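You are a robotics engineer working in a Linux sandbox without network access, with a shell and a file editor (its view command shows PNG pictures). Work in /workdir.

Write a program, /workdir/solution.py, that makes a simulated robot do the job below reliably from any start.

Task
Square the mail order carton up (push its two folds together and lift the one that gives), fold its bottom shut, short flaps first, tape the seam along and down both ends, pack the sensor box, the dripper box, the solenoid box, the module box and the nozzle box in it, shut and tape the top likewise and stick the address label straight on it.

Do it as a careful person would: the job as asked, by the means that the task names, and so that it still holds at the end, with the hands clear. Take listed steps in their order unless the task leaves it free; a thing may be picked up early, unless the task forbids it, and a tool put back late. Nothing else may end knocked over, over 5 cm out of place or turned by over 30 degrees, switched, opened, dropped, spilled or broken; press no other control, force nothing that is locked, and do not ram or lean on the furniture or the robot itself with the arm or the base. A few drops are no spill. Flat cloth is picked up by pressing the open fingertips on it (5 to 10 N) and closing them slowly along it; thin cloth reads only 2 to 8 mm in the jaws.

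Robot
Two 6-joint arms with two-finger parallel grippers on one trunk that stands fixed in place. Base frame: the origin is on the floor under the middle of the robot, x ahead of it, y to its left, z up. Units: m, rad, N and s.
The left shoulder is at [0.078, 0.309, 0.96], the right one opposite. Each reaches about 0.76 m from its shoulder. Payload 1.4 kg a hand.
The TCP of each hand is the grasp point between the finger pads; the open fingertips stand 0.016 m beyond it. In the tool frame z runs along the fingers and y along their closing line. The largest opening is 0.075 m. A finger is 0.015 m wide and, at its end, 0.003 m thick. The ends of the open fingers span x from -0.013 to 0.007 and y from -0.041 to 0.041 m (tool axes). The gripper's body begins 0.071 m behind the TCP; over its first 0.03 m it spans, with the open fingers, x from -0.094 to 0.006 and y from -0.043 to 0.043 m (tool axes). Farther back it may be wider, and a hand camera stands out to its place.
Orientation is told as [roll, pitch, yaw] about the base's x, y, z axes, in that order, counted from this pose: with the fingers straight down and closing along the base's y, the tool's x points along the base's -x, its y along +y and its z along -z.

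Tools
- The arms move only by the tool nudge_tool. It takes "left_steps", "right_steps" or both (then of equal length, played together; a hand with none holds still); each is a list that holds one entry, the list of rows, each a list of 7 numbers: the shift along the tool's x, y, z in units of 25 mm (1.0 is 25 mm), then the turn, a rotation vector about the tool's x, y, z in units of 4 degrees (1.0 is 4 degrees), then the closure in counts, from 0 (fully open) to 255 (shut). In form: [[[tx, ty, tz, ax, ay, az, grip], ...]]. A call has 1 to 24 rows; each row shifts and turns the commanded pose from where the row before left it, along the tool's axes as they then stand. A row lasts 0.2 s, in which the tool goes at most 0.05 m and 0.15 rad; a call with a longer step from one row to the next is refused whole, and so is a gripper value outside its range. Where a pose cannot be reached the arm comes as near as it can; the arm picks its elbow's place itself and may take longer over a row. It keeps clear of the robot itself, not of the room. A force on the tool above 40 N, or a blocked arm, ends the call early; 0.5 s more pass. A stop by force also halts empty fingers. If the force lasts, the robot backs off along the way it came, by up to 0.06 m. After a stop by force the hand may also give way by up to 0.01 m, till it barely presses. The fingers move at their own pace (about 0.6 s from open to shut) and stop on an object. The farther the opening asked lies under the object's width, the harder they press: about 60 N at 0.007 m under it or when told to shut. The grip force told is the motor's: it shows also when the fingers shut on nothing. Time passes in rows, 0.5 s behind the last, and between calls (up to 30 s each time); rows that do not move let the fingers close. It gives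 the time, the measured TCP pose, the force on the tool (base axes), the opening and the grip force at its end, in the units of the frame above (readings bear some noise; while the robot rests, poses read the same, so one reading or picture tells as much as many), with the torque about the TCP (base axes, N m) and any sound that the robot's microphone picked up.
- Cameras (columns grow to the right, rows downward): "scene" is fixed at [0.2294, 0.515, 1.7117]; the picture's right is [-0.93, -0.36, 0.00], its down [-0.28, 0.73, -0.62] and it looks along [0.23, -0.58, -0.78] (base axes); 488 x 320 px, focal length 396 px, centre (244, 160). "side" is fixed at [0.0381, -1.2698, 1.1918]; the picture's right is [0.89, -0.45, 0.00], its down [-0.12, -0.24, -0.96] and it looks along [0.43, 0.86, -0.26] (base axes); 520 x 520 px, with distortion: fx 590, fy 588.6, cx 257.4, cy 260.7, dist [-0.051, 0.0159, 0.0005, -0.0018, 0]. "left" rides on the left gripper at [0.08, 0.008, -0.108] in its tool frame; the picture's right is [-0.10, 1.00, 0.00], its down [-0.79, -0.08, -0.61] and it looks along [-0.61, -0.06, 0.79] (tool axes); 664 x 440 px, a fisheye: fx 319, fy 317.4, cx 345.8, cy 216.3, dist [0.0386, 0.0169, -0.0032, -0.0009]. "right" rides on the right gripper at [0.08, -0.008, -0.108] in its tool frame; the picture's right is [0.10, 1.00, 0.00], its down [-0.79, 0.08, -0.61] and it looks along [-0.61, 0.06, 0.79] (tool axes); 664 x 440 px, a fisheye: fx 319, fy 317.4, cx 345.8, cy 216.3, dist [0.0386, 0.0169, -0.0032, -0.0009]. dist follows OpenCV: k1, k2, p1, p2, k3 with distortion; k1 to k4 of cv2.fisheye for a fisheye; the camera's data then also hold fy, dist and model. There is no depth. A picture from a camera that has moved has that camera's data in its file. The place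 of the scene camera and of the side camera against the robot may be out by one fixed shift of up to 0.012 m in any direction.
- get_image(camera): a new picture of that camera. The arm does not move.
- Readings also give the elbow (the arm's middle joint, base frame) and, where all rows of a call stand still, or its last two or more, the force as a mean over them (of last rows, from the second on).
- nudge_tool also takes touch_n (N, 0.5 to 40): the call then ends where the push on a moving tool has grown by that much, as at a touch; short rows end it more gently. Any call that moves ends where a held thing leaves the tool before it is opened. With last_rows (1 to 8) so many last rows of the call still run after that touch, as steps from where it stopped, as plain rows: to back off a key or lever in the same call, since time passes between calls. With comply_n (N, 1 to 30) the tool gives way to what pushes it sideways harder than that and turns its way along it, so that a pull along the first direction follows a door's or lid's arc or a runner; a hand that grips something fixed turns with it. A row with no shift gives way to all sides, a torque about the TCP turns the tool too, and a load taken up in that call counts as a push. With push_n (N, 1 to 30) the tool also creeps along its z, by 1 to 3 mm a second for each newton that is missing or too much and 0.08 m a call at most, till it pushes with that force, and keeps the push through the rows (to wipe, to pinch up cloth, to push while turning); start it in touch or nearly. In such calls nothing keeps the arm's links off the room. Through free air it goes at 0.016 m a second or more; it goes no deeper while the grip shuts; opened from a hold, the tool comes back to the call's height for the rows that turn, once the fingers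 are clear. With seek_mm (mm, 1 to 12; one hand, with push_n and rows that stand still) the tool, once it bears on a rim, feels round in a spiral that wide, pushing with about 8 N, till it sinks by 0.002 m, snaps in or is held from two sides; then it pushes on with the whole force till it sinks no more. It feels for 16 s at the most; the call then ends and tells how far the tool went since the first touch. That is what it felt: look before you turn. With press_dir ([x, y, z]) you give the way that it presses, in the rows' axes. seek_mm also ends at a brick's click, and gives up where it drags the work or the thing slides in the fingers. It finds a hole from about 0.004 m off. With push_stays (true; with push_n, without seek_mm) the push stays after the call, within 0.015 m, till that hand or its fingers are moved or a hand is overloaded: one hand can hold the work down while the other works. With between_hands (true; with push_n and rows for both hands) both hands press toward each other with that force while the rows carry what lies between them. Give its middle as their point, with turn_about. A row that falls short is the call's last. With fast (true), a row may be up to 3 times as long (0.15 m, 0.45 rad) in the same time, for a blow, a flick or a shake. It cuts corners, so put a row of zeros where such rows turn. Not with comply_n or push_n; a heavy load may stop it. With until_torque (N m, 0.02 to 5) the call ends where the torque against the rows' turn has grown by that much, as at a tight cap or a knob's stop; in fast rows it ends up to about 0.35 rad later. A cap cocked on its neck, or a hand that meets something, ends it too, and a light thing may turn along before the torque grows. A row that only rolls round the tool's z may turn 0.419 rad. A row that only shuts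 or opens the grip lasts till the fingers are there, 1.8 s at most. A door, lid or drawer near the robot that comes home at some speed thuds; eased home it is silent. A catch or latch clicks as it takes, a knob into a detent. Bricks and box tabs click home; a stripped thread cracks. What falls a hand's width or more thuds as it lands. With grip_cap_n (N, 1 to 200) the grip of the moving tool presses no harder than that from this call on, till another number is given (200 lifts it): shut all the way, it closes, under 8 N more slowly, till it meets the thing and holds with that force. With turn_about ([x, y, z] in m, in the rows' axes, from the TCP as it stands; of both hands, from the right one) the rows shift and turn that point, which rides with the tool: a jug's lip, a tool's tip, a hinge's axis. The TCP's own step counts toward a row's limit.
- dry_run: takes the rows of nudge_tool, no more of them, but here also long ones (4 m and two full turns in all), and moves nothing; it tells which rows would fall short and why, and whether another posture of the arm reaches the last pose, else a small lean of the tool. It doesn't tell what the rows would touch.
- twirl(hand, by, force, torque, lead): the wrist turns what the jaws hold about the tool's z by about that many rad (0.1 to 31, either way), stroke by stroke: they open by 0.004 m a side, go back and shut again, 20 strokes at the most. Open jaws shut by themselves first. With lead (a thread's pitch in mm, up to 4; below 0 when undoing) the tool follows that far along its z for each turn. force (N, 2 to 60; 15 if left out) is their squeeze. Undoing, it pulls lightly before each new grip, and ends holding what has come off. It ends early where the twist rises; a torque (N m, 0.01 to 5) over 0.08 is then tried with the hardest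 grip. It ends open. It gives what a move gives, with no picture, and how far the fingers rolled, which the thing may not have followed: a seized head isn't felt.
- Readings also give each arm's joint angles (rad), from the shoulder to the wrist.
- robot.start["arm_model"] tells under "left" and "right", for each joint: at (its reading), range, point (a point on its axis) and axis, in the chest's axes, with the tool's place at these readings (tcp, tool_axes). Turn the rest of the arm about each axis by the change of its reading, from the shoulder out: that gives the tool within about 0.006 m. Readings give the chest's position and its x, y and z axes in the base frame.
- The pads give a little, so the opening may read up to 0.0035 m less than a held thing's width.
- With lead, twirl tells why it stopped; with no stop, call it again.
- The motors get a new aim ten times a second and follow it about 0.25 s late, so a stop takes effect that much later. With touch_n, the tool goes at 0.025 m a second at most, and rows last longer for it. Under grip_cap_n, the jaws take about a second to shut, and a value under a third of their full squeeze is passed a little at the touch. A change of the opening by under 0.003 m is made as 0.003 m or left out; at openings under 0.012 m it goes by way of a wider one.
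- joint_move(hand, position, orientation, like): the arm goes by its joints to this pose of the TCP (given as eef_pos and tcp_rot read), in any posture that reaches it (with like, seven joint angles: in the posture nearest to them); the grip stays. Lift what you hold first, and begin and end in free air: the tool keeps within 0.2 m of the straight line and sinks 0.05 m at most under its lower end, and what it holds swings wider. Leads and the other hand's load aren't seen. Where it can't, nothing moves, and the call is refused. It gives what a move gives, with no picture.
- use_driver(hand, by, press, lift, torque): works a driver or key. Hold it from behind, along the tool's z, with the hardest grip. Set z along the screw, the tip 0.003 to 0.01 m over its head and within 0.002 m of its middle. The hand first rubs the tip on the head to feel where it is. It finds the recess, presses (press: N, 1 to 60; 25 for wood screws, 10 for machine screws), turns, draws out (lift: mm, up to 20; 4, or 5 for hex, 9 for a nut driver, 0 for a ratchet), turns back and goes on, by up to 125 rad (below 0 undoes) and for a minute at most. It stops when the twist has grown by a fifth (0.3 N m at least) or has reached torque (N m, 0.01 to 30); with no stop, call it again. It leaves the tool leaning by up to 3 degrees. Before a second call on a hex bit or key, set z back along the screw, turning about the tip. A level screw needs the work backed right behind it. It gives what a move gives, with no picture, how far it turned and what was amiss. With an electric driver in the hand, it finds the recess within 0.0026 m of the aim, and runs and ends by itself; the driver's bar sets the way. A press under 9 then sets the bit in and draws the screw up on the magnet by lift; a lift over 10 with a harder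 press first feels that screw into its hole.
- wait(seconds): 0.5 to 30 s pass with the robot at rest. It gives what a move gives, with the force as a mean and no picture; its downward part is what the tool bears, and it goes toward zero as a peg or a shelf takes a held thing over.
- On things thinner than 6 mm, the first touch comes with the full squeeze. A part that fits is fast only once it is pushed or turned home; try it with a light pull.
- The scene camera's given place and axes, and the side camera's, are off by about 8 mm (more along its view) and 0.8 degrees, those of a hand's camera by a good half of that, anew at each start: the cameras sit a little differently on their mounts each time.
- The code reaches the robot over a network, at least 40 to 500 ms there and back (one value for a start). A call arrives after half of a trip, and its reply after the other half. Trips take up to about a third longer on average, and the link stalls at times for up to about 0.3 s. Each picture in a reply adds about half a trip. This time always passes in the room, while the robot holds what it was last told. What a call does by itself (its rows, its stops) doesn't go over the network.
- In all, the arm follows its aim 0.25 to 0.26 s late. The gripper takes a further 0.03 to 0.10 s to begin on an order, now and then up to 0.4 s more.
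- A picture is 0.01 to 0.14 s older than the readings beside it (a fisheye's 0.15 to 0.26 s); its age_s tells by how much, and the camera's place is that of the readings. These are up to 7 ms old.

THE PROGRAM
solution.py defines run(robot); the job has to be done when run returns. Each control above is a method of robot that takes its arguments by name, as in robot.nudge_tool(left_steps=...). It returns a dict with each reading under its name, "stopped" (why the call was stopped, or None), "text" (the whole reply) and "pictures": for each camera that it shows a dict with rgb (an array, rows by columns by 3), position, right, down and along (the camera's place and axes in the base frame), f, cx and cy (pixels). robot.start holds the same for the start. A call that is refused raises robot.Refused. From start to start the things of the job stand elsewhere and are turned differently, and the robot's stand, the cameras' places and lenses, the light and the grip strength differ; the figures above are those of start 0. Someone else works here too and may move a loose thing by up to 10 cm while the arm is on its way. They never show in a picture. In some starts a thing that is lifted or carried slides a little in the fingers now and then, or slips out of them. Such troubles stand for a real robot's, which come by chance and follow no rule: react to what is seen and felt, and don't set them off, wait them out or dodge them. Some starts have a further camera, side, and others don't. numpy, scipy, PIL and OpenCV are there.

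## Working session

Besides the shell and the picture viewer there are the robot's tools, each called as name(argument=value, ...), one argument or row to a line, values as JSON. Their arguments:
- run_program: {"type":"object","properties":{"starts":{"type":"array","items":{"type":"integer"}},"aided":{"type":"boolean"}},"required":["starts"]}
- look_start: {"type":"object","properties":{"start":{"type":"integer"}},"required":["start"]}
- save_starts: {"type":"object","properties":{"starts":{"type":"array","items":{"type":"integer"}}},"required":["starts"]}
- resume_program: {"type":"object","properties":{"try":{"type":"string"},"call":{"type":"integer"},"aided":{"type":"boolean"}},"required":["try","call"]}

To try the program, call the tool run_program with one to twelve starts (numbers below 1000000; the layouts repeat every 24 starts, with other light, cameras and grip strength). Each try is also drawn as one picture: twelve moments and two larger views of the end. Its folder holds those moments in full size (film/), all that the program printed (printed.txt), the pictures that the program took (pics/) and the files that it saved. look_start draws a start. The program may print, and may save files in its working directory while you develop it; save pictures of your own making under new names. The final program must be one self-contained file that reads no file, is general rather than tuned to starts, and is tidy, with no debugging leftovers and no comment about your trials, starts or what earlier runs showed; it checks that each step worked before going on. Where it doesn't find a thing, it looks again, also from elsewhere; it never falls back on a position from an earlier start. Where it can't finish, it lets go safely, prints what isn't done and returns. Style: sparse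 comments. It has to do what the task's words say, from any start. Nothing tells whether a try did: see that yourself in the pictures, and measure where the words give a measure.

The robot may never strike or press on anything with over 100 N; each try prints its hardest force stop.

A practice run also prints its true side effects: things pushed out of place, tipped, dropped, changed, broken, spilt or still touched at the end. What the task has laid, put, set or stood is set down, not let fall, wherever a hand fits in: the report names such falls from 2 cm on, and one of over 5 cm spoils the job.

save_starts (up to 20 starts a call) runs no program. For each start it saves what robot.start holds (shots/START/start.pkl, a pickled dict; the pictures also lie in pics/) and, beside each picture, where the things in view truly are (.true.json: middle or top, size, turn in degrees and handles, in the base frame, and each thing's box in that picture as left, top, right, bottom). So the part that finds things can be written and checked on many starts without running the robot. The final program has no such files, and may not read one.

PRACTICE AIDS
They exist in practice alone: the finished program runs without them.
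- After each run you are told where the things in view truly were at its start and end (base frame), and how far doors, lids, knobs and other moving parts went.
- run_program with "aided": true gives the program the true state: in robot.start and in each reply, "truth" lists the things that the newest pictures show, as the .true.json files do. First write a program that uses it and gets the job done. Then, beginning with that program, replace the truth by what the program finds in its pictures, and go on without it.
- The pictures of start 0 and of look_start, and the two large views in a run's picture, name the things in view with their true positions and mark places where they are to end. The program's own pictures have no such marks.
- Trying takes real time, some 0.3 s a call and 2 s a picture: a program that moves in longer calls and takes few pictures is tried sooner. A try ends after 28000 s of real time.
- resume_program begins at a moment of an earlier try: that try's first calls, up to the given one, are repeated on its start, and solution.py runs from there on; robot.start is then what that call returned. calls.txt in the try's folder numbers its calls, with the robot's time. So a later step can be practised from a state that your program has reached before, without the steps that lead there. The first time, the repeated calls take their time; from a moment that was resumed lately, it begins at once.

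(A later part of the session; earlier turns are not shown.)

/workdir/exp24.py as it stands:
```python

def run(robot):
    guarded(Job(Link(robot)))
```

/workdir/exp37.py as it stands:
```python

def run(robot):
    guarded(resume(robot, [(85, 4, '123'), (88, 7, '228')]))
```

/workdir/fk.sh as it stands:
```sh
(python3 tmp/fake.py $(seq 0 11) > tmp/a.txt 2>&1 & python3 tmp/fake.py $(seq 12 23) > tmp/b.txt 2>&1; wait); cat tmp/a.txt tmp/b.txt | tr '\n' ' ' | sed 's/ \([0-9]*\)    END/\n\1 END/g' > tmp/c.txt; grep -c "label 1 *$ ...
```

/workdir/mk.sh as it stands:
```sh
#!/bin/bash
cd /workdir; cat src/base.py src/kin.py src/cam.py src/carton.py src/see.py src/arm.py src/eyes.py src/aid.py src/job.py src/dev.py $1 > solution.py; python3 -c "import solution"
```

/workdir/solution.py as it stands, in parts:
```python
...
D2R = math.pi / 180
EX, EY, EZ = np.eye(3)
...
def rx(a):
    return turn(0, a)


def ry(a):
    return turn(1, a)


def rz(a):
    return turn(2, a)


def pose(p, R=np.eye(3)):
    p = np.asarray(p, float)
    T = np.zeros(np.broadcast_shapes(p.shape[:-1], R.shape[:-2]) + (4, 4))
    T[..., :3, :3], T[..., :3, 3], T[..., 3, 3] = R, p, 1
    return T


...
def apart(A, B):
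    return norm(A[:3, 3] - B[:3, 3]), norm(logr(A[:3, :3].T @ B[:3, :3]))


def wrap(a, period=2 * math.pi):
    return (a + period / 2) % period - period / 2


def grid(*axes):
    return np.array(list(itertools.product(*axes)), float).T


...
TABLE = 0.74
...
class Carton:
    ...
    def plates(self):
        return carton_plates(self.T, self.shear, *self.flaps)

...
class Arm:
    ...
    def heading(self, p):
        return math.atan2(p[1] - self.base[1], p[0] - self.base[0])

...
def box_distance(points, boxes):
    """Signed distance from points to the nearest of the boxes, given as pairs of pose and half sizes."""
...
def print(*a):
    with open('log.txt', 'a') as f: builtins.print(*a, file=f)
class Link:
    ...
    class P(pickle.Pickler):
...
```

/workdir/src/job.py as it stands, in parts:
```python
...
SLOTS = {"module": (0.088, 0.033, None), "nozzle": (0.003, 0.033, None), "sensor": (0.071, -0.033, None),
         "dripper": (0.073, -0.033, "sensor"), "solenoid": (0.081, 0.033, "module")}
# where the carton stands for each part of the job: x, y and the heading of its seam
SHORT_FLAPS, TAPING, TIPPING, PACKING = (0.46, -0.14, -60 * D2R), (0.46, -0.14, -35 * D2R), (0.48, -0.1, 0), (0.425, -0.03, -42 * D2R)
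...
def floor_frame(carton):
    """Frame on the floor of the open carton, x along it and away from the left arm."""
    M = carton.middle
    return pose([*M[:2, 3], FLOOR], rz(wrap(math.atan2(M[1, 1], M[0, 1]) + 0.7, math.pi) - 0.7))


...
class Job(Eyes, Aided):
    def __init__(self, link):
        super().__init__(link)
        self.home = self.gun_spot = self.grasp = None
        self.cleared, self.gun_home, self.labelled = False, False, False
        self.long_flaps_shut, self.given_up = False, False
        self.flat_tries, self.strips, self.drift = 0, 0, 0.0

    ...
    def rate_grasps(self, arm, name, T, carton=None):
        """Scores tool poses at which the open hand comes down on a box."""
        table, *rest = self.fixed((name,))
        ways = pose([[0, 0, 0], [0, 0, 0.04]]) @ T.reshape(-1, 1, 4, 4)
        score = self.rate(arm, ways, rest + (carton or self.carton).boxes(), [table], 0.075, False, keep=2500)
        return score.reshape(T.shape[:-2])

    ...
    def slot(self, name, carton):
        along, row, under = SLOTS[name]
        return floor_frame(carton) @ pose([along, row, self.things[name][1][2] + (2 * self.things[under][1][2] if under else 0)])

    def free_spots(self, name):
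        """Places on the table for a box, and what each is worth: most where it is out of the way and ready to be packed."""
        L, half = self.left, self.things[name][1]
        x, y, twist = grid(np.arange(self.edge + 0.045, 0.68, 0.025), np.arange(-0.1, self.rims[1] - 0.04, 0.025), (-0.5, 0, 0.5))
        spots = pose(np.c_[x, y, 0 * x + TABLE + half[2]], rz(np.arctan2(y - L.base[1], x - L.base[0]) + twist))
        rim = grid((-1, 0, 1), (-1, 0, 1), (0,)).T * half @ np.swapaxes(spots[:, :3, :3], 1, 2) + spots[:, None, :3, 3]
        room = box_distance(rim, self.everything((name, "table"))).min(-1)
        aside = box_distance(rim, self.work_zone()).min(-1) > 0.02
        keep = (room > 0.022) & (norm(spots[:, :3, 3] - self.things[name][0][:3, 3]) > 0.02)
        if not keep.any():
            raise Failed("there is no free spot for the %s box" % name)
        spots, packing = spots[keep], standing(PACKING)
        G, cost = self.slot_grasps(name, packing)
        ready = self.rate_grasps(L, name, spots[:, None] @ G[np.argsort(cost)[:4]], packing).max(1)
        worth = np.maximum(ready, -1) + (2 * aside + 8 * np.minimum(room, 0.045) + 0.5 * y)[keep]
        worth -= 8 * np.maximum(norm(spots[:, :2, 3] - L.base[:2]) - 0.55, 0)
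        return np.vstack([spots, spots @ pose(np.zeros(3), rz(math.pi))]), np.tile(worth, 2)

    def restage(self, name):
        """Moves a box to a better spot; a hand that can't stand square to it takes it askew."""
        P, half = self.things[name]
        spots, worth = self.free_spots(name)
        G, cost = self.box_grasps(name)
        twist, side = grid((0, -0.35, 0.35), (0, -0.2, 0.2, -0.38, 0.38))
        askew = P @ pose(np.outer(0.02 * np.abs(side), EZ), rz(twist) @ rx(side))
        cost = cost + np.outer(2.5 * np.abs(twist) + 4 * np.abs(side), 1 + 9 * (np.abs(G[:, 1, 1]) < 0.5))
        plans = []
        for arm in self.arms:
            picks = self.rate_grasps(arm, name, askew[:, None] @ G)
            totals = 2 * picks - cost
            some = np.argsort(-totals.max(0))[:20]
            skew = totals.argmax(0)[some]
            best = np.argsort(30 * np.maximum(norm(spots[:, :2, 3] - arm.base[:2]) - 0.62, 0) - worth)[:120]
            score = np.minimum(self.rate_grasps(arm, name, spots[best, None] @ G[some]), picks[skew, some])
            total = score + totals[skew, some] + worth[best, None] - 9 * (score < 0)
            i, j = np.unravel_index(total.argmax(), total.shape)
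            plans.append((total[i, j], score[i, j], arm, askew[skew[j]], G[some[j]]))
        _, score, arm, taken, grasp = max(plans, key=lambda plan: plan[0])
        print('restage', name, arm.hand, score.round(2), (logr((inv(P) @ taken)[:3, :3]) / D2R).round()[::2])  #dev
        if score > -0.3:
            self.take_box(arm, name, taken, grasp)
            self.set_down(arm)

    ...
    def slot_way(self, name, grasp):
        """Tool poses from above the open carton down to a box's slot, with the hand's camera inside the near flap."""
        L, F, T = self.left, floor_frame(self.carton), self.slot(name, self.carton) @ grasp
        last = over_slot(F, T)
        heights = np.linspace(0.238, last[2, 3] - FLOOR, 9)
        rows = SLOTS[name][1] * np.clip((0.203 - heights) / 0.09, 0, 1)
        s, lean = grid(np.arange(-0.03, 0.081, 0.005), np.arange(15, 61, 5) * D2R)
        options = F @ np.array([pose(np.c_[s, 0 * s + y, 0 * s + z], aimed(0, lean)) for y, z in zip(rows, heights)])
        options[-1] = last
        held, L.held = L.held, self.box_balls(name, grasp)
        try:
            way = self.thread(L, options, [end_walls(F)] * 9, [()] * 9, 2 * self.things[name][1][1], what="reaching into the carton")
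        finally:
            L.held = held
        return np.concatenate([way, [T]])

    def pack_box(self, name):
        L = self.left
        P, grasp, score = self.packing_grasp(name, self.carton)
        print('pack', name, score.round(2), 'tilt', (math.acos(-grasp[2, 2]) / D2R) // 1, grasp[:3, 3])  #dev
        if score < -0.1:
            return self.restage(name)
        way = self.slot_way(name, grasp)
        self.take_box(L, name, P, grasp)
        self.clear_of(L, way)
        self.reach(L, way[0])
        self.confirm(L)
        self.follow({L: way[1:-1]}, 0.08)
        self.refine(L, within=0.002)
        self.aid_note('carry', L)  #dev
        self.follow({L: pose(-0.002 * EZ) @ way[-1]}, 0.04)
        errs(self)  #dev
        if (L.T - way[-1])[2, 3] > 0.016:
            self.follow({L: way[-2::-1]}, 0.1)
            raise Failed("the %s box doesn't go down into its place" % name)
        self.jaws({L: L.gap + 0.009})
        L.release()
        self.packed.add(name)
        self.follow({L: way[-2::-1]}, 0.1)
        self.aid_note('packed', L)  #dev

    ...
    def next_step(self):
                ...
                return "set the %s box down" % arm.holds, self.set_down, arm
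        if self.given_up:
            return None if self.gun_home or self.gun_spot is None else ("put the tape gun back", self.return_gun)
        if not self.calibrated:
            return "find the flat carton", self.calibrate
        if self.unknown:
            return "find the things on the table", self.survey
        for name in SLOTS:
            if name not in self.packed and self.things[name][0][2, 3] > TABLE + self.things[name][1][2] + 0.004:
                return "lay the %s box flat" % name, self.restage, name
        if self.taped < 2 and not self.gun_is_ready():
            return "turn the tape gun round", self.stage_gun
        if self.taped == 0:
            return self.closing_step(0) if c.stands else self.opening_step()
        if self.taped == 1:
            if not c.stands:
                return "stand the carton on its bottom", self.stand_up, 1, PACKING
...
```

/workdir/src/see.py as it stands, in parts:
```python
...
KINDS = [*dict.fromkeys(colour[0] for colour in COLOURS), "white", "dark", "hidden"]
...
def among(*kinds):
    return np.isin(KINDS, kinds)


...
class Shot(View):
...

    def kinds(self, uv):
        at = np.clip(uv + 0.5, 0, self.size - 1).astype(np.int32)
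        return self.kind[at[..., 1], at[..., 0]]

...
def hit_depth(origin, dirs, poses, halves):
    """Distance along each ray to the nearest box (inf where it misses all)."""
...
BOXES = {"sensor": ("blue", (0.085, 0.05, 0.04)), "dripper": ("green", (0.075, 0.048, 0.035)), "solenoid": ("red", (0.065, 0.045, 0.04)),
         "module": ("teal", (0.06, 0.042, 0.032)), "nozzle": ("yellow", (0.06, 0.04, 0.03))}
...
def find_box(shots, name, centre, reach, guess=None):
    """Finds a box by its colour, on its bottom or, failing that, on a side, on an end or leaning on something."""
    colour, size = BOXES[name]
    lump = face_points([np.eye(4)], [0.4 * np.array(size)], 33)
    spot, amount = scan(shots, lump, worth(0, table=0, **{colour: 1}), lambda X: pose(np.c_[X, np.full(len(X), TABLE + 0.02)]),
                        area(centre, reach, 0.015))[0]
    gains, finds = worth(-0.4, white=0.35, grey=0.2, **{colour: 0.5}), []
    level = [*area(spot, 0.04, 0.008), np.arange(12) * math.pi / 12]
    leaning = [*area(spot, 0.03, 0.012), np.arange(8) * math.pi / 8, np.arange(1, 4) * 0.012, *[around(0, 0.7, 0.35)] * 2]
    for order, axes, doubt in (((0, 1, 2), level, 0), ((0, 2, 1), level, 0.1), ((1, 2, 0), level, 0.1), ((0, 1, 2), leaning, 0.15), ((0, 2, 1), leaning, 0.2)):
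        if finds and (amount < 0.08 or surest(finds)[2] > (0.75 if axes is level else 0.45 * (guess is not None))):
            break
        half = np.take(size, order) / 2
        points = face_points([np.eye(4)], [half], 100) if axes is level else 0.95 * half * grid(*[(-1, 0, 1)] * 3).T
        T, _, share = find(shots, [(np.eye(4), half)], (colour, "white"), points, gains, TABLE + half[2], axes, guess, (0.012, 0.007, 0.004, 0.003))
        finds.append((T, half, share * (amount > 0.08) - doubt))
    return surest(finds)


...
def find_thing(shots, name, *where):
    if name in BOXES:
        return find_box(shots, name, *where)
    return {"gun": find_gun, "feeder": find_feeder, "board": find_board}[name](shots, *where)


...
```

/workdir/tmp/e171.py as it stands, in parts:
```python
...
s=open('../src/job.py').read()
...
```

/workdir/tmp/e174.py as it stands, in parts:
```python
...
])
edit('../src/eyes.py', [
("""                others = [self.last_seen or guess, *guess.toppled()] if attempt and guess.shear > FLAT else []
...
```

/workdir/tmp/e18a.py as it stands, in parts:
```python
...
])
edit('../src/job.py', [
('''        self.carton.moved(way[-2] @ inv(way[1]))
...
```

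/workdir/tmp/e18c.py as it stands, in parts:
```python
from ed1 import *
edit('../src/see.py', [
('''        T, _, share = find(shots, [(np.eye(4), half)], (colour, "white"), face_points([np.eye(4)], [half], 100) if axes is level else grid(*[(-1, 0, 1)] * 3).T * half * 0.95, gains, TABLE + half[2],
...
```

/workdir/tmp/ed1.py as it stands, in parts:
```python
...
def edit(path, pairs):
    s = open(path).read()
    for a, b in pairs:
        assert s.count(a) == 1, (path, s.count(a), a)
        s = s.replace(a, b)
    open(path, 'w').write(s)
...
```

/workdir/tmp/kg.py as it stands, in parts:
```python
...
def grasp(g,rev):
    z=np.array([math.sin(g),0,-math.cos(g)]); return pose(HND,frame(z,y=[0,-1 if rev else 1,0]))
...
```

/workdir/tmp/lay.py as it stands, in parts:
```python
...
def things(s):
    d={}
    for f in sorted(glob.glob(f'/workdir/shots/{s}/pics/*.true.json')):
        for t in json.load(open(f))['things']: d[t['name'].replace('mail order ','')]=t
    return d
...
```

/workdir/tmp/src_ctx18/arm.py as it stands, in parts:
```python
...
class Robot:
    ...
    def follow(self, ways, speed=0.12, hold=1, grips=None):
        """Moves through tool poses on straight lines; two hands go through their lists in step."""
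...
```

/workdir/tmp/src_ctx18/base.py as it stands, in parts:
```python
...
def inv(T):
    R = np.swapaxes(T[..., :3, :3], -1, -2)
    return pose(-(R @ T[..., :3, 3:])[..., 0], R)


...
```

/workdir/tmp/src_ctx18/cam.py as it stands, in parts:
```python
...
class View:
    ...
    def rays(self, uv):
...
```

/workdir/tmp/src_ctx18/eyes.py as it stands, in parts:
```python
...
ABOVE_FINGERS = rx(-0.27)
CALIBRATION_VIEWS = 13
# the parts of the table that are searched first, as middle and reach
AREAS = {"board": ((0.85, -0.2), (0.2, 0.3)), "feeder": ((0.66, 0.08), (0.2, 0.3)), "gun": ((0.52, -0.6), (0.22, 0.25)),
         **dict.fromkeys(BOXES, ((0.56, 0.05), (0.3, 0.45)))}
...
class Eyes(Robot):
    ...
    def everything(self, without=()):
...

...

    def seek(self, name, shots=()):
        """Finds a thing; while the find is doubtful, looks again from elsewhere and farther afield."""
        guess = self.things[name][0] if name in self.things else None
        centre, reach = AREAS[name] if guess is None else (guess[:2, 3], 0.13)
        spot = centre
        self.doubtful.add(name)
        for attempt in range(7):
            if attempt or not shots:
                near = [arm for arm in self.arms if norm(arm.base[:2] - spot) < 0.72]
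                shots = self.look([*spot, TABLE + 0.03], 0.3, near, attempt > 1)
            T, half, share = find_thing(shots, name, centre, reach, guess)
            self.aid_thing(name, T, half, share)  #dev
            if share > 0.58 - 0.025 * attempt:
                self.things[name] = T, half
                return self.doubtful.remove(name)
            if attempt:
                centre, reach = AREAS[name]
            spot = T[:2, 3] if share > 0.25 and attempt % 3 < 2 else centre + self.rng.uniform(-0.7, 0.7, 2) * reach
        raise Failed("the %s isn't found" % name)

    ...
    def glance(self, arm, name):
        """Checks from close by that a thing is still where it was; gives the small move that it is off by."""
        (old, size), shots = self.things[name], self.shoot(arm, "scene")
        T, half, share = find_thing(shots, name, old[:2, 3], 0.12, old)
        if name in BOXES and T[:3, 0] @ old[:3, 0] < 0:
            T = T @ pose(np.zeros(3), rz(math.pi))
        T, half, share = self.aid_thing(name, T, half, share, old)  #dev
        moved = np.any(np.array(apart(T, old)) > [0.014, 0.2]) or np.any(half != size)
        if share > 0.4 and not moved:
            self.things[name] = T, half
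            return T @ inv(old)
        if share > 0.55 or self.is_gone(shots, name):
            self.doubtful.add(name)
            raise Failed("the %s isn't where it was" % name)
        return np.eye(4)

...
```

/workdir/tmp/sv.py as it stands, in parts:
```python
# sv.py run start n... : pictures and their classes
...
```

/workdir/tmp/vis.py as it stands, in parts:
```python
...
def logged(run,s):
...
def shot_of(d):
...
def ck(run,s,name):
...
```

```bash
cd /workdir && grep -v "TEXT\|creep" runs/089_start4/log.txt | cut -c1-170 | sed -n 1,45p; echo ...; grep -n "==\|Couldn\|Gave" runs/089_start4/log.txt | cut -c1-100 | sed -n 4,45p
```

```text
[123 0s] == look things over
  [129] see lies 0.491 -0.319 yaw 18 sh 2 fl [0 0 0 0] [0 0 0 0] | share 0.96 err 1 mm 0.0 deg sh 0 [0 0 0 0]
  [135] seek solenoid [0.448 0.216 0.777] | share 0.21 err 22 mm 76 deg BAD
  [140] seek solenoid [0.448 0.216 0.777] | share 0.47 err 7 mm 89 deg BAD
  [145] seek solenoid [0.448 0.216 0.777] | share 0.51 err 3 mm 45 deg BAD
  [150] seek solenoid [0.448 0.216 0.777] | share 0.57 err 3 mm 47 deg BAD
[150 258s] == lay the solenoid box flat
restage solenoid left 1.0 [0. 0.]
  [154] glance solenoid [0.448 0.216 0.777] | share 0.75 err 2 mm 48 deg BAD moved 3
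took solenoid 0.0445 [-3.3 -1.3  2. ]
   to [0.403 0.35 ]
  [161] carry  solenoid off [-0. -0. -0.]
  [166] seek solenoid [0.404 0.351 0.76 ] | share 0.94 err 2 mm 1 deg
[166 287s] == make room
restage dripper left 1.0 [0. 0.]
  [172] glance dripper [0.464 0.003 0.757] | share 1.08 err 2 mm 0 deg moved 1
took dripper 0.0473 [-1.5  1.3  1. ]
   to [0.553 0.25 ]
  [180] carry  dripper off [ 1.  0. -3.]
  [185] seek dripper [0.55  0.248 0.757] | share 0.95 err 2 mm 0 deg
restage sensor left 1.0 [ 0. 20.]
  [189] glance sensor [ 0.562 -0.021  0.76 ] | share 1.01 err 4 mm 0 deg moved 1
took sensor 0.0503 [-3.4  1.7  2.4]
   to [0.578 0.15 ]
  [196] carry  sensor off [ 1. -1.  3.]
  [201] seek sensor [0.581 0.149 0.76 ] | share 0.88 err 2 mm 2 deg
   plan 0.544 -0.227 -2.0 room [0.014]
[201 352s] == push the flat carton into reach
flat [ 0.466 -0.238] 0.0 0.05 -20.0
  [207] confirm lies 0.491 -0.318 yaw 18 sh 2 fl [0 0 0 0] [0 0 0 0] | share 0.85 err 2 mm 0.1 deg sh 0 [0 0 0 0]
  [220] see lies 0.546 -0.310 yaw -1 sh 2 fl [0 0 0 0] [0 0 0 0] | share 0.84 err 1 mm 0.3 deg sh 0 [0 0 0 0]
   plan 0.549 -0.226 -1.0 room [0.012]
[220 386s] == square the carton up
ramp [40. 20.  0.]
  [225] confirm lies 0.547 -0.310 yaw -1 sh 2 fl [0 0 0 0] [0 0 0 0] | share 0.77 err 3 mm 0.0 deg sh 0 [0 0 0 0]
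      in [ 6.  -1.3  3.5] [-6.7  8.4  2.5]
      16 [ 7.3 -3.8  2.9] [-10.    6.1  15.8]
      lift 2 [-0.  2. -1.] [1. 2. 1.] [ 4.7 -9.2  1.2] [-2.3 -5.2  8.9]
      lift 11 [ 3.  2. -4.] [6. 6. 2.] [ 5.7 -9.  -4.3] [ 0.2 -5.1  9.7]
      lift 20 [ 4.  1. -6.] [7. 7. 3.] [ 6.  -9.3 -4.4] [-0.3 -4.5  9.9]
      lift 29 [ 5. -0. -6.] [9. 9. 3.] [ 5.8 -8.8 -4.2] [-0.9 -2.8  9.2]
      lift 38 [-2.  7.  4.] [13. 10.  3.] [ 5.2 -7.6 -1.1] [ 1.6 -4.2  8.2]
  [251] see lies 0.555 -0.304 yaw -1 sh 10 fl [ 0  0  0 -1] [1 0 0 0] | share 0.97 err 2 mm 0.0 deg sh -0 [0 0 0 1]
   plan 0.558 -0.219 -1.0 room [0.004]
[251 437s] == square the carton up
...
30:[201 352s] == push the flat carton into reach
40:[220 386s] == square the carton up
57:[251 437s] == square the carton up
75:[283 495s] == stand the carton up
79:[304 541s] == slide the carton to close the bottom
83:[321 571s] == bend a short bottom flap
87:[337 598s] == bend a short bottom flap
91:[353 634s] == fold the short bottom flaps
95:[373 665s] == slide the carton to close the bottom
99:[390 696s] == bend a long bottom flap
103:[409 739s] == bend a long bottom flap
107:[426 781s] == fold the long bottom flaps
111:[443 809s] == tape the bottom
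159:[515 962s] == slide the carton round
164:[532 993s] == tip the carton over
168:[550 1030s] == stand the carton on its bottom
172:[568 1074s] == pack the module box
179:Couldn't pack the module box: a move was stopped
180:[580 1099s] == look things over
190:Couldn't look things over: the module isn't found
191:[625 1170s] == look things over
201:Couldn't look things over: the module isn't found
202:[666 1239s] == look things over
212:Couldn't look things over: the module isn't found
213:[708 1310s] == look things over
223:Couldn't look things over: the module isn't found
224:Gave up trying to look things over
225:[752 1372s] == put the tape gun back
230:[773 1410s] == draw back
231:[773 1410s] == draw back
232:[775 1416s] == draw back
233:[775 1416s] == draw back
```

```bash
cd /workdir && sed -n 168,192p runs/089_start4/log.txt | cut -c1-250; grep -n "module" runs/085_start4/log.txt | head -3 | cut -c1-150; C=4 H=250 python3 tmp/sv.py 089 4:569-612
```

```text
[550 1030s] == stand the carton on its bottom
   carry left 0.96 0
  [555] confirm lies 0.478 -0.317 yaw 87 sh 89 fl [90 90 90 90] [ 1  0 -1  0] | share 0.74 err 1 mm 0.1 deg sh 0 [-1  0  1  0]
  [568] see up1 0.421 -0.028 yaw -42 sh 89 fl [90 90 90 90] [1 0 0 0] | share 0.89 err 2 mm 0.1 deg sh 0 [0 1 0 0]
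[568 1074s] == pack the module box
pack module 0.83 tilt 35.0 [-0.022  0.     0.007]
   tight reaching into the carton left 0.17
  [572] glance module [0.404 0.191 0.756] | share 0.57 err 2 mm 0 deg moved 5
took module 0.0411 [ 1.3 -0.1  2.9]
      [578] TEXT stopped in row 5 (left hand): the held thing left the tool; the commanded pose is now the measured one
stopped: stopped in row 5 (left hand): the held thing left the tool; the commanded pose is now the measured one [] [('left', array([-0.28,  0.45,  0.05, -1.02,  0.38,  0.85]), array([-0.4, -0.1, -0.2]))]
Couldn't pack the module box: a move was stopped
[580 1099s] == look things over
  [587] see up1 0.421 -0.028 yaw -42 sh 89 fl [90 90 90 90] [1 0 0 0] | share 0.92 err 1 mm 0.1 deg sh -0 [0 0 0 0]
   inside module 0.0
  [596] seek module [0.445 0.193 0.77 ] | share 0.33 err 2 mm 89 deg BAD
  [601] seek module [0.445 0.193 0.77 ] | share 0.31 err 2 mm 89 deg BAD
  [606] seek module [0.445 0.193 0.77 ] | share 0.24 err 2 mm 88 deg BAD
  [611] seek module [0.445 0.193 0.77 ] | share 0.00 err 676 mm 67 deg BAD
  [616] seek module [0.445 0.193 0.77 ] | share 0.21 err 4 mm 89 deg BAD
  [621] seek module [0.445 0.193 0.77 ] | share 0.00 err 708 mm 53 deg BAD
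  [625] seek module [0.445 0.193 0.77 ] | share 0.00 err 676 mm 67 deg BAD
Couldn't look things over: the module isn't found
[625 1170s] == look things over
  [631] see up1 0.421 -0.028 yaw -42 sh 89 fl [90 90 90 90] [1 0 0 0] | share 0.90 err 1 mm 0.3 deg sh 0 [0 0 0 0]
12:  [78] seek module [0.409 0.191 0.756] | share 0.77 err 2 mm 0 deg
84:Not done: shutting and taping the bottom, packing the module box, packing the nozzle box, packing the sensor box, packing the dripper box, packing 
```

View /workdir/tmp/o.png

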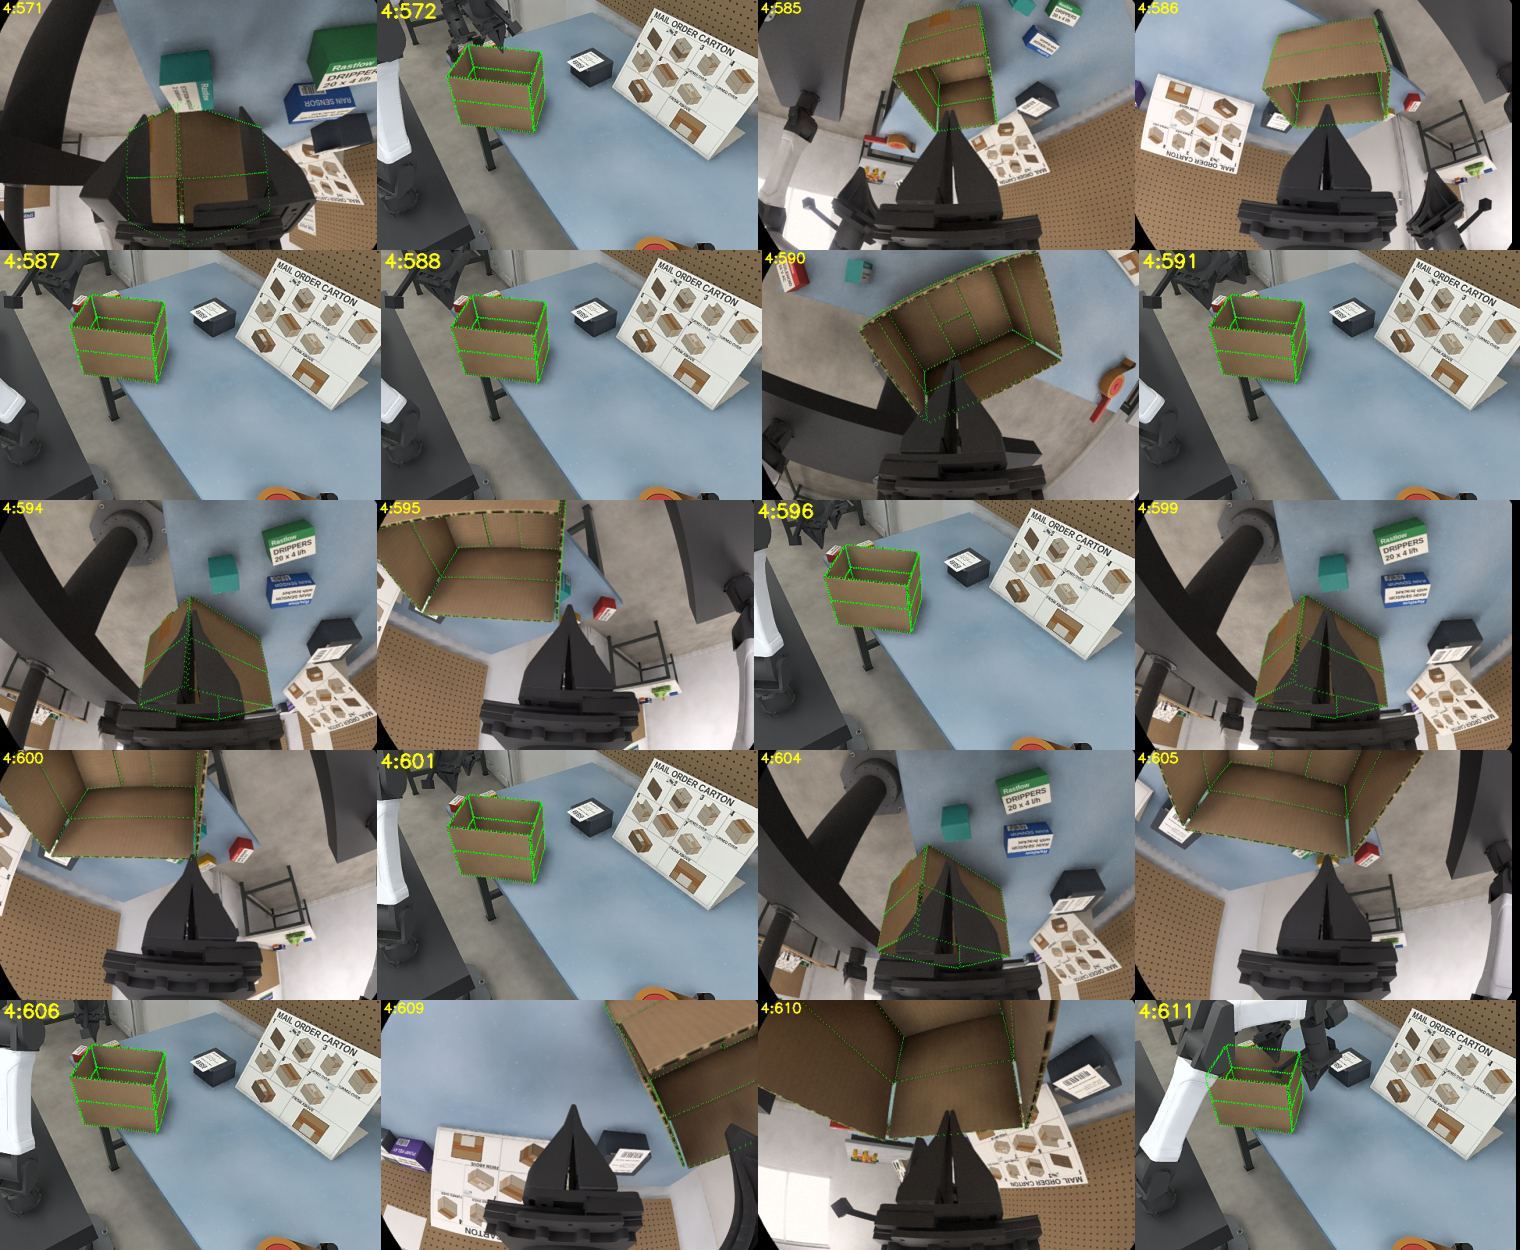

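```bash
cd /workdir; for f in runs/0[6-8]*/log.txt; do awk -v f=$f '/== /{step=$0} /^stopped: .*left the tool/{match($0,/row [0-9]+/); print f, step, substr($0,RSTART,RLENGTH)}' $f; done | cut -c6-140; echo; for r in 066 076; do for d in runs/${r}_*; do echo -n "$(basename $d):$(grep -c '^took' $d/log.txt) "; done; echo; done
```

```text
063_start0/log.txt [94 151s] == make room row 4
066_start22/log.txt [489 808s] == stand the carton up row 5
076_start0/log.txt [106 173s] == make room row 4
076_start11/log.txt [204 395s] == stand the carton up row 7
076_start4/log.txt [108 192s] == make room row 5
076_start4/log.txt [149 261s] == make room row 5
076_start5/log.txt [755 1265s] == pack the sensor box row 6
076_start5/log.txt [1063 1810s] == put the tape gun back row 6
076_start9/log.txt [76 142s] == turn the tape gun round row 6
085_start12/log.txt [373 822s] == put the tape gun back row 6
085_start15/log.txt [614 1322s] == put the tape gun back row 5
085_start4/log.txt [93 166s] == make room row 12
088_start7/log.txt [228 428s] == stand the carton up row 4
089_start4/log.txt [568 1074s] == pack the module box row 5

066_start12:8 066_start13:2 066_start14:11 066_start15:8 066_start16:2 066_start17:9 066_start18:3 066_start19:4 066_start20:3 066_start21:5 066_start22:4 066_start23:4 
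076_start0:12 076_start1:4 076_start10:3 076_start11:2 076_start2:7 076_start3:4 076_start4:5 076_start5:11 076_start6:7 076_start7:2 076_start8:10 076_start9:9 
```

```bash
cd /workdir/tmp && cat > e18d.py <<'EOF'
from ed1 import *
edit('../src/see.py', [
('''    def kinds(self, uv):''', '''    def hide(self, carton):
        """Counts what the carton covers as out of sight."""
        rows, columns = np.nonzero(among("card", "tape", "dark")[self.kind])
        covered = np.isfinite(hit_depth(self.T[:3, 3], self.rays(np.c_[columns, rows]), *carton.plates()))
        self.kind[rows[covered], columns[covered]] = KINDS.index("hidden")
        return self

    def kinds(self, uv):'''),
('''        finds.append((T, half, share * (amount > 0.08) - doubt))
''', '''        if order[0]:
            T, half = T[:, [2, 0, 1, 3]], half[[2, 0, 1]]
        finds.append((T, half, share * (amount > 0.08) - doubt))
'''),
])
edit('../src/eyes.py', [
('''            T, half, share = find_thing(shots, name, centre, reach, guess)
''', '''            T, half, share = self.spot(shots, name, centre, reach, guess)
'''),
('''        T, half, share = find_thing(shots, name, old[:2, 3], 0.12, old)
        if name in BOXES and T[:3, 0] @ old[:3, 0] < 0:
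            T = T @ pose(np.zeros(3), rz(math.pi))
''', '''        T, half, share = self.spot(shots, name, old[:2, 3], 0.12, old)
'''),
('''    def seek(self, name, shots=()):''', '''    def spot(self, shots, name, centre, reach, guess):
        """A thing as these pictures show it; a box keeps the frame that it had, or has its top toward the robot."""
        T, half, share = find_thing([shot.hide(self.carton) if self.carton.shear > 0.5 else shot for shot in shots], name, centre, reach, guess)
        if name in BOXES and guess is not None:
            T = max(T @ HALF_TURNS, key=lambda T: 3 * T[2, 2] - apart(T, guess)[1])
        return T, half, share

    def seek(self, name, shots=()):'''),
('''a box keeps the frame that it had, or has its top toward the robot''', '''of a box's like frames, the upright one nearest to its last is taken'''),
('''CALIBRATION_VIEWS = 13
''', '''CALIBRATION_VIEWS = 13
HALF_TURNS = pose(np.zeros(3), np.array([np.eye(3), rx(math.pi), ry(math.pi), rz(math.pi)]))
'''),
])
edit('../src/job.py', [
('''        twist, side = grid((0, -0.35, 0.35), (0, -0.2, 0.2, -0.38, 0.38))
        askew = P @ pose(np.outer(0.02 * np.abs(side), EZ), rz(twist) @ rx(side))
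''', '''        twist, side, over = grid((0, -0.35, 0.35), (0, -0.2, 0.2, -0.38, 0.38), range(1 + (P[2, 2] < 0.3)))
        askew = P @ HALF_TURNS[over.astype(int)] @ pose(np.outer(0.02 * np.abs(side), EZ), rz(twist) @ rx(side))
'''),
])
EOF
python3 e18d.py; cd ..; sed -n 1,52p src/cam.py | grep -n "def rays" -A14; ./mk.sh exp24.py; cat > tmp/onend.py <<'EOF'
import sys; sys.path.insert(0,'/workdir/tmp')
from vis import *
import solution, builtins, time
from builtins import print
solution.print=lambda *a: None
L=logged(89,4); b=ck(89,4,'625'); g=b.things['module'][0]
if len(sys.argv)<2:
  grp=[]
  for d in L:
    if not 592<=d['n']<=670: continue
    grp.append(d)
    if d['name']=='scene':
        shots=[shot_of(x) for x in grp]; t=time.time()
        T,half,share=b.spot(shots,'module',(0.43,0.19),0.13,g)
        print(d['n'],len(shots),T[:3,3],half*2,T[2,:3],round(share,2),round(time.time()-t,1)); grp=[]
rng=np.random.default_rng(0)
for i in range(14):
    b=ck(89,4,'625'); name=list(SLOTS)[i%5]; half=b.things[name][1]
    while True:
        p=np.array([rng.uniform(0.38,0.6),rng.uniform(0.05,0.33),TABLE+half[0]])
        if box_distance(p[None]-[0,0,0.01],b.everything((name,'table')))[0]>0.035: break
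    yaw=rng.uniform(0,6.28); b.things[name]=pose(p,rz(yaw)@ry(math.pi/2)),half
    res=[]
    def take(arm,name,P,grasp):
        spots,worth=b.free_spots(name); s=b.rate_grasps(arm,name,spots@grasp)
        res.append((arm.hand,round(math.acos(-(P@grasp)[2,2])/D2R),round(math.acos(-grasp[2,2])/D2R),float(b.rate_grasps(arm,name,(P@grasp)[None])[0].round(2)),float(s.max().round(2))))
    b.take_box=take; b.set_down=lambda arm: None; t=time.time(); b.restage(name)
    print(name,p[:2].round(2),round(wrap(yaw-b.left.heading(p),math.pi)/D2R),res,round(time.time()-t,1))
EOF
python3 tmp/onend.py
```

```text
33:    def rays(self, uv):
34-        xy = (np.asarray(uv, float) - self.c) / self.f
35-        if self.model == "fisheye":
36-            rd = np.linalg.norm(xy, axis=-1, keepdims=True) + 1e-12
37-            th = rd.copy()
38-            for _ in range(8):
39-                th = th * rd / self._bend(th)
40-            d = np.concatenate([xy / rd * np.sin(th), np.cos(th)], -1)
41-        else:
42-            und = xy
43-            for _ in range(5):
44-                r2 = (und ** 2).sum(-1, keepdims=True)
45-                und = xy / (1 + r2 * (self.dist[0] + r2 * self.dist[1]))
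46-            d = np.concatenate([und, np.ones_like(und[..., :1])], -1)
47-            d /= np.linalg.norm(d, axis=-1, keepdims=True)
596 3 [0.447 0.194 0.77 ] [0.06  0.042 0.032] [-1.  0.  0.] 0.71 0.5
601 3 [0.447 0.194 0.77 ] [0.06  0.042 0.032] [-1.  0.  0.] 0.71 0.4
606 3 [0.447 0.194 0.77 ] [0.06  0.042 0.032] [1. 0. 0.] 0.8 0.4
611 3 [ 0.252 -0.002  0.756] [0.06  0.042 0.032] [0. 0. 1.] 0.0 0.2
616 3 [0.447 0.196 0.77 ] [0.06  0.042 0.032] [1. 0. 0.] 0.74 0.4
621 3 [ 0.24  -0.002  0.756] [0.06  0.042 0.032] [0. 0. 1.] 0.0 0.3
625 2 [ 0.252 -0.002  0.756] [0.06  0.042 0.032] [0. 0. 1.] 0.0 0.1
631 3 [0.445 0.194 0.77 ] [0.06  0.042 0.032] [1. 0. 0.] 0.65 0.4
632 1 [0.242 0.054 0.756] [0.06  0.042 0.032] [0. 0. 1.] 0.0 0.1
635 2 [0.238 0.088 0.756] [0.06  0.042 0.032] [0. 0. 1.] 0.0 0.1
640 3 [0.447 0.194 0.77 ] [0.06  0.042 0.032] [1. 0. 0.] 0.74 0.4
645 3 [0.446 0.194 0.77 ] [0.06  0.042 0.032] [1. 0. 0.] 0.65 0.4
648 2 [0.443 0.193 0.77 ] [0.06  0.042 0.032] [-1.  0.  0.] 0.38 1.2
651 2 [0.444 0.194 0.77 ] [0.06  0.042 0.032] [1. 0. 0.] 0.33 1.2
656 3 [0.438 0.193 0.761] [0.06  0.032 0.042] [0. 0. 1.] 0.78 0.4
661 3 [0.447 0.194 0.77 ] [0.06  0.042 0.032] [1. 0. 0.] 0.75 0.4
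666 3 [ 0.238 -0.002  0.756] [0.06  0.042 0.032] [0. 0. 1.] 0.0 0.2
module [0.56 0.05] -25 [('left', 65, 25, 0.55, 0.21)] 0.8
nozzle [0.5  0.13] -7 [('left', 58, 30, 1.0, -0.24)] 0.6
sensor [0.52 0.16] 16 [] 0.4
dripper [0.6  0.24] 60 [] 0.3
solenoid [0.5  0.14] 15 [('left', 67, 25, 1.0, 0.37)] 0.7
module [0.46 0.21] -51 [('left', 35, 55, 0.29, 1.0)] 0.8
nozzle [0.47 0.3 ] 82 [('left', 35, 55, 0.94, 1.0)] 0.8
sensor [0.52 0.07] -34 [] 0.4
dripper [0.57 0.07] -35 [] 0.4
solenoid [0.47 0.22] 9 [('left', 65, 25, 1.0, 0.84)] 0.7
module [0.41 0.25] -19 [('left', 65, 25, 1.0, 0.48)] 0.5
nozzle [0.59 0.05] -24 [] 0.6
sensor [0.6  0.32] 52 [('left', 35, 55, 1.0, 0.95)] 0.5
dripper [0.59 0.3 ] -64 [] 0.3
```

```bash
cd /workdir/tmp && cat > e18e.py <<'EOF'
from ed1 import *
edit('../src/see.py', [
('''        if order[0]:
            T, half = T[:, [2, 0, 1, 3]], half[[2, 0, 1]]
''', ''),
('((1, 2, 0), level', '((2, 1, 0), level'),
])
edit('../src/eyes.py', [
('''        """A thing as these pictures show it; of a box's like frames, the upright one nearest to its last is taken."""
''', ''),
('''        if name in BOXES and guess is not None:
            T = max(T @ HALF_TURNS, key=lambda T: 3 * T[2, 2] - apart(T, guess)[1])
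''', '''        if name in BOXES and guess is not None and T[:3, 0] @ guess[:3, 0] < 0:
            T = T @ pose(np.zeros(3), rz(math.pi))
'''),
('''HALF_TURNS = pose(np.zeros(3), np.array([np.eye(3), rx(math.pi), ry(math.pi), rz(math.pi)]))
''', ''),
('def spot(', 'def make_out('), ('self.spot(shots, name, centre', 'self.make_out(shots, name, centre'), ('self.spot(shots, name, old', 'self.make_out(shots, name, old'),
])
edit('../src/job.py', [
('''        twist, side, over = grid((0, -0.35, 0.35), (0, -0.2, 0.2, -0.38, 0.38), range(1 + (P[2, 2] < 0.3)))
        askew = P @ HALF_TURNS[over.astype(int)] @ pose(np.outer(0.02 * np.abs(side), EZ), rz(twist) @ rx(side))
''', '''        twist, side = grid((0, -0.35, 0.35), (0, -0.2, 0.2, -0.38, 0.38))
        askew = P @ pose(np.outer(0.02 * np.abs(side), EZ), rz(twist) @ rx(side))
'''),
('''        """Places on the table for a box, and what each is worth: most where it is out of the way and ready to be packed."""
''', '''        """Places on the table for a box, and what each is worth: most where it is out of the way and ready to be packed.

        A box that stands on end is set on an edge, from where it lies down.
        """
'''),
('''        x, y, twist = grid(np.arange(self.edge + 0.045, 0.68, 0.025), np.arange(-0.1, self.rims[1] - 0.04, 0.025), (-0.5, 0, 0.5))
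        spots = pose(np.c_[x, y, 0 * x + TABLE + half[2]], rz(np.arctan2(y - L.base[1], x - L.base[0]) + twist))
''', '''        tips, more = ((-0.8, 0.8), 0.02) if half[2] > half[0] else ((0,), 0)
        x, y, twist, tip = grid(np.arange(self.edge + 0.045 + more, 0.68, 0.025), np.arange(-0.1, self.rims[1] - 0.04 - more, 0.025), (-0.5, 0, 0.5), tips)
        A = rz(np.arctan2(y - L.base[1], x - L.base[0]) + twist) @ ry(tip)
        spots = pose(np.c_[x, y, TABLE + np.abs(A[:, 2]) @ half], A)
'''),
('''self.everything((name, "table"))).min(-1)
''', '''self.everything((name, "table"))).min(-1) - more
'''),
('''            if name not in self.packed and self.things[name][0][2, 3] > TABLE + self.things[name][1][2] + 0.004:''',
'''            P, half = self.things[name]
            if name not in self.packed and P[2, 3] > TABLE + half[::2].min() + 0.004:'''),
])
EOF
python3 e18e.py; cd ..; ./mk.sh exp24.py; sed -i 's/b.things\[name\]=pose(p,rz(yaw)@ry(math.pi\/2)),half/b.things[name]=pose(p,rz(yaw)),half[::-1]/; s/b\.spot(/b.make_out(/' tmp/onend.py; python3 tmp/onend.py x
```

```text
module [0.56 0.05] -25 [('left', 37, 35, 1.0, 1.0)] 0.5
nozzle [0.5  0.13] -7 [('left', 35, 35, 0.94, 1.0)] 0.7
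sensor [0.52 0.16] 16 [('left', 10, 10, 1.0, 1.0)] 0.7
dripper [0.6  0.24] 60 [('left', 55, 55, 1.0, 1.0)] 0.4
solenoid [0.5  0.14] 15 [('left', 35, 35, 1.0, 1.0)] 0.7
module [0.46 0.21] -51 [('left', 35, 35, 1.0, 1.0)] 0.6
nozzle [0.47 0.3 ] 82 [('left', 0, 0, 1.0, 1.0)] 0.5
sensor [0.52 0.07] -34 [('left', 55, 55, 1.0, 1.0)] 0.7
dripper [0.57 0.07] -35 [('left', 55, 55, 1.0, 1.0)] 0.4
solenoid [0.47 0.22] 9 [('left', 35, 35, 1.0, 1.0)] 0.7
module [0.41 0.25] -19 [('left', 35, 35, 1.0, 1.0)] 0.6
nozzle [0.59 0.05] -24 [('left', 45, 45, 1.0, 1.0)] 0.4
sensor [0.6  0.32] 52 [('left', 55, 55, 1.0, 1.0)] 0.5
dripper [0.59 0.3 ] -64 [('left', 55, 55, 1.0, 1.0)] 0.4
```

```bash
cd /workdir/tmp && cat > e18f.py <<'EOF'
from ed1 import *
edit('../src/job.py', [
('''        along, row, under = SLOTS[name]
        return floor_frame(carton) @ pose([along, row, self.things[name][1][2] + (2 * self.things[under][1][2] if under else 0)])
''', '''        along, row, under = SPARE_SLOT if name == self.in_spare_slot else SLOTS[name]
        below = 0 if under in (None, self.in_spare_slot) else 2 * self.things[under][1][2]
        return floor_frame(carton) @ pose([along, row, below + self.things[name][1][2]])
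'''),
('rows = SLOTS[name][1] * np.clip', 'rows = (inv(F) @ T)[1, 3] * np.clip'),
('''            self.follow({L: way[-2::-1]}, 0.1)
            raise Failed''', '''            self.in_spare_slot = self.in_spare_slot or name
            self.follow({L: way[-2::-1]}, 0.1)
            raise Failed'''),
('self.home = self.gun_spot = self.grasp = None', 'self.home = self.gun_spot = self.grasp = self.in_spare_slot = None'),
('''# where the carton stands for each''', '''SPARE_SLOT = (-0.008, -0.033, None)
# where the carton stands for each'''),
])
EOF
python3 e18f.py; cd ..; ./mk.sh exp24.py; ./fk.sh | tail -1; sed -i "s/(85, 4, '123'), /(89, 4, '580'), /" exp37.py; ./mk.sh exp37.py
```

```text
24
```

resume_program(
  try="089_start4",
  call=580,
  aided=true,
)

```text
start 4: the program ran to its end; ended at 1869 s after 406 calls; force stops 0; side effects: none; picture: runs/090_start4/film.png
truly, at the start (base frame, m): mail order carton middle [0.46, -0.242, 0.742], turned -72.0 degrees; sensor box middle [0.558, -0.025, 0.76], turned 76.0 degrees; mail order carton inside top [0.418, -0.255, 0.828], turned -72.0 degrees; dripper box middle [0.46, 0.0, 0.757], turned -95.0 degrees; solenoid box middle [0.425, 0.097, 0.76], turned -121.0 degrees; module box middle [0.407, 0.188, 0.756], turned -84.0 degrees; nozzle box middle [0.659, 0.097, 0.755], turned 88.0 degrees; address label middle [0.752, -0.027, 0.815], turned -86.0 degrees; mail order carton left bottom flap middle [0.364, -0.236, 0.749], turned to 0.0 degrees (shut 90.0, open 0.0); mail order carton front bottom flap middle [0.371, -0.27, 0.742], turned to 0.0 degrees (shut 90.0, open 0.0); mail order carton left wall middle [0.45, -0.208, 0.749], turned to 2.0 degrees (shut 90.0, open 0.0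); mail order carton left top flap middle [0.535, -0.181, 0.749], turned to 0.0 degrees (shut 90.0, open 0.0); mail order carton back bottom flap middle [0.423, -0.432, 0.752], turned to 0.0 degrees (shut 90.0, open 0.0); mail order carton front top flap middle [0.55, -0.213, 0.742], turned to 0.0 degrees (shut 90.0, open 0.0); mail order carton back wall middle [0.512, -0.403, 0.752], turned to 178.0 degrees (shut 90.0, open 0.0); mail order carton right bottom flap middle [0.437, -0.464, 0.745], turned to -0.0 degrees (shut 90.0, open 0.0)
truly, at the end (base frame, m): mail order carton middle [0.527, -0.053, 0.792], turned -27.0 degrees; sensor box middle [0.535, -0.188, 0.767], turned 149.0 degrees; mail order carton inside top [0.487, -0.13, 0.748], turned -27.0 degrees; dripper box middle [0.536, -0.187, 0.805], turned -30.0 degrees; solenoid box middle [0.572, -0.133, 0.799], turned 149.0 degrees; module box middle [0.579, -0.138, 0.763], turned -30.0 degrees; nozzle box middle [0.504, -0.1, 0.758], turned 151.0 degrees; address label middle [0.469, -0.159, 0.846], turned -116.0 degrees
truly, parts that move: mail order carton left bottom flap turns from 90 (shut) to 0 (open) degrees: 0 at the start, -0.4 to 151.1 on the way, 89.7 at the end; mail order carton front bottom flap turns from 90 (shut) to 0 (open) degrees: 0 at the start, -2.8 to 90.3 on the way, 90 at the end; mail order carton left wall turns from 90 (shut) to 0 (open) degrees: 2 at the start, 2 to 92.8 on the way, 91 at the end; mail order carton left top flap turns from 90 (shut) to 0 (open) degrees: 0 at the start, 0 to 154.9 on the way, 92.8 at the end; mail order carton back bottom flap turns from 90 (shut) to 0 (open) degrees: 0 at the start, -3.2 to 90.3 on the way, 90 at the end; mail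 order carton front top flap turns from 90 (shut) to 0 (open) degrees: 0 at the start, -2 to 90.3 on the way, 90.2 at the end; mail order carton back wall turns from 90 (shut) to 0 (open) degrees: 178 at the start, 45 to 178 on the way, 89 at the end; mail order carton right bottom flap turns from 90 (shut) to 0 (open) degrees: -0 at the start, -0.1 to 143.8 on the way, 89.7 at the end
```

```bash
cd /workdir; grep "==\|Couldn\|Gave\|END" runs/090_start4/log.txt | cut -c1-80 | paste - - ; ./mk.sh exp24.py
```

```text
[580 0s] == look things over	[588 1112s] == set the module box down
[597 1122s] == pack the module box	[616 1151s] == pack the nozzle box
[637 1184s] == pack the sensor box	[655 1214s] == pack the dripper box
[673 1241s] == pack the solenoid box	[692 1272s] == slide the carton to close the top
[711 1304s] == bend a short top flap	[729 1341s] == bend a short top flap
[747 1380s] == fold the short top flaps	[783 1449s] == bend a long top flap
[802 1495s] == bend a long top flap	[818 1535s] == fold the long top flaps
[835 1564s] == tape the top	[913 1722s] == put the tape gun back
[929 1750s] == take the label	[954 1794s] == stick the label on
[984 1858s] == draw back	[984 1858s] == draw back
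[985 1863s] == draw back	[985 1863s] == draw back
END t 1868 cpu 19 taped 2 packed 5 gun 1 label 1	
```

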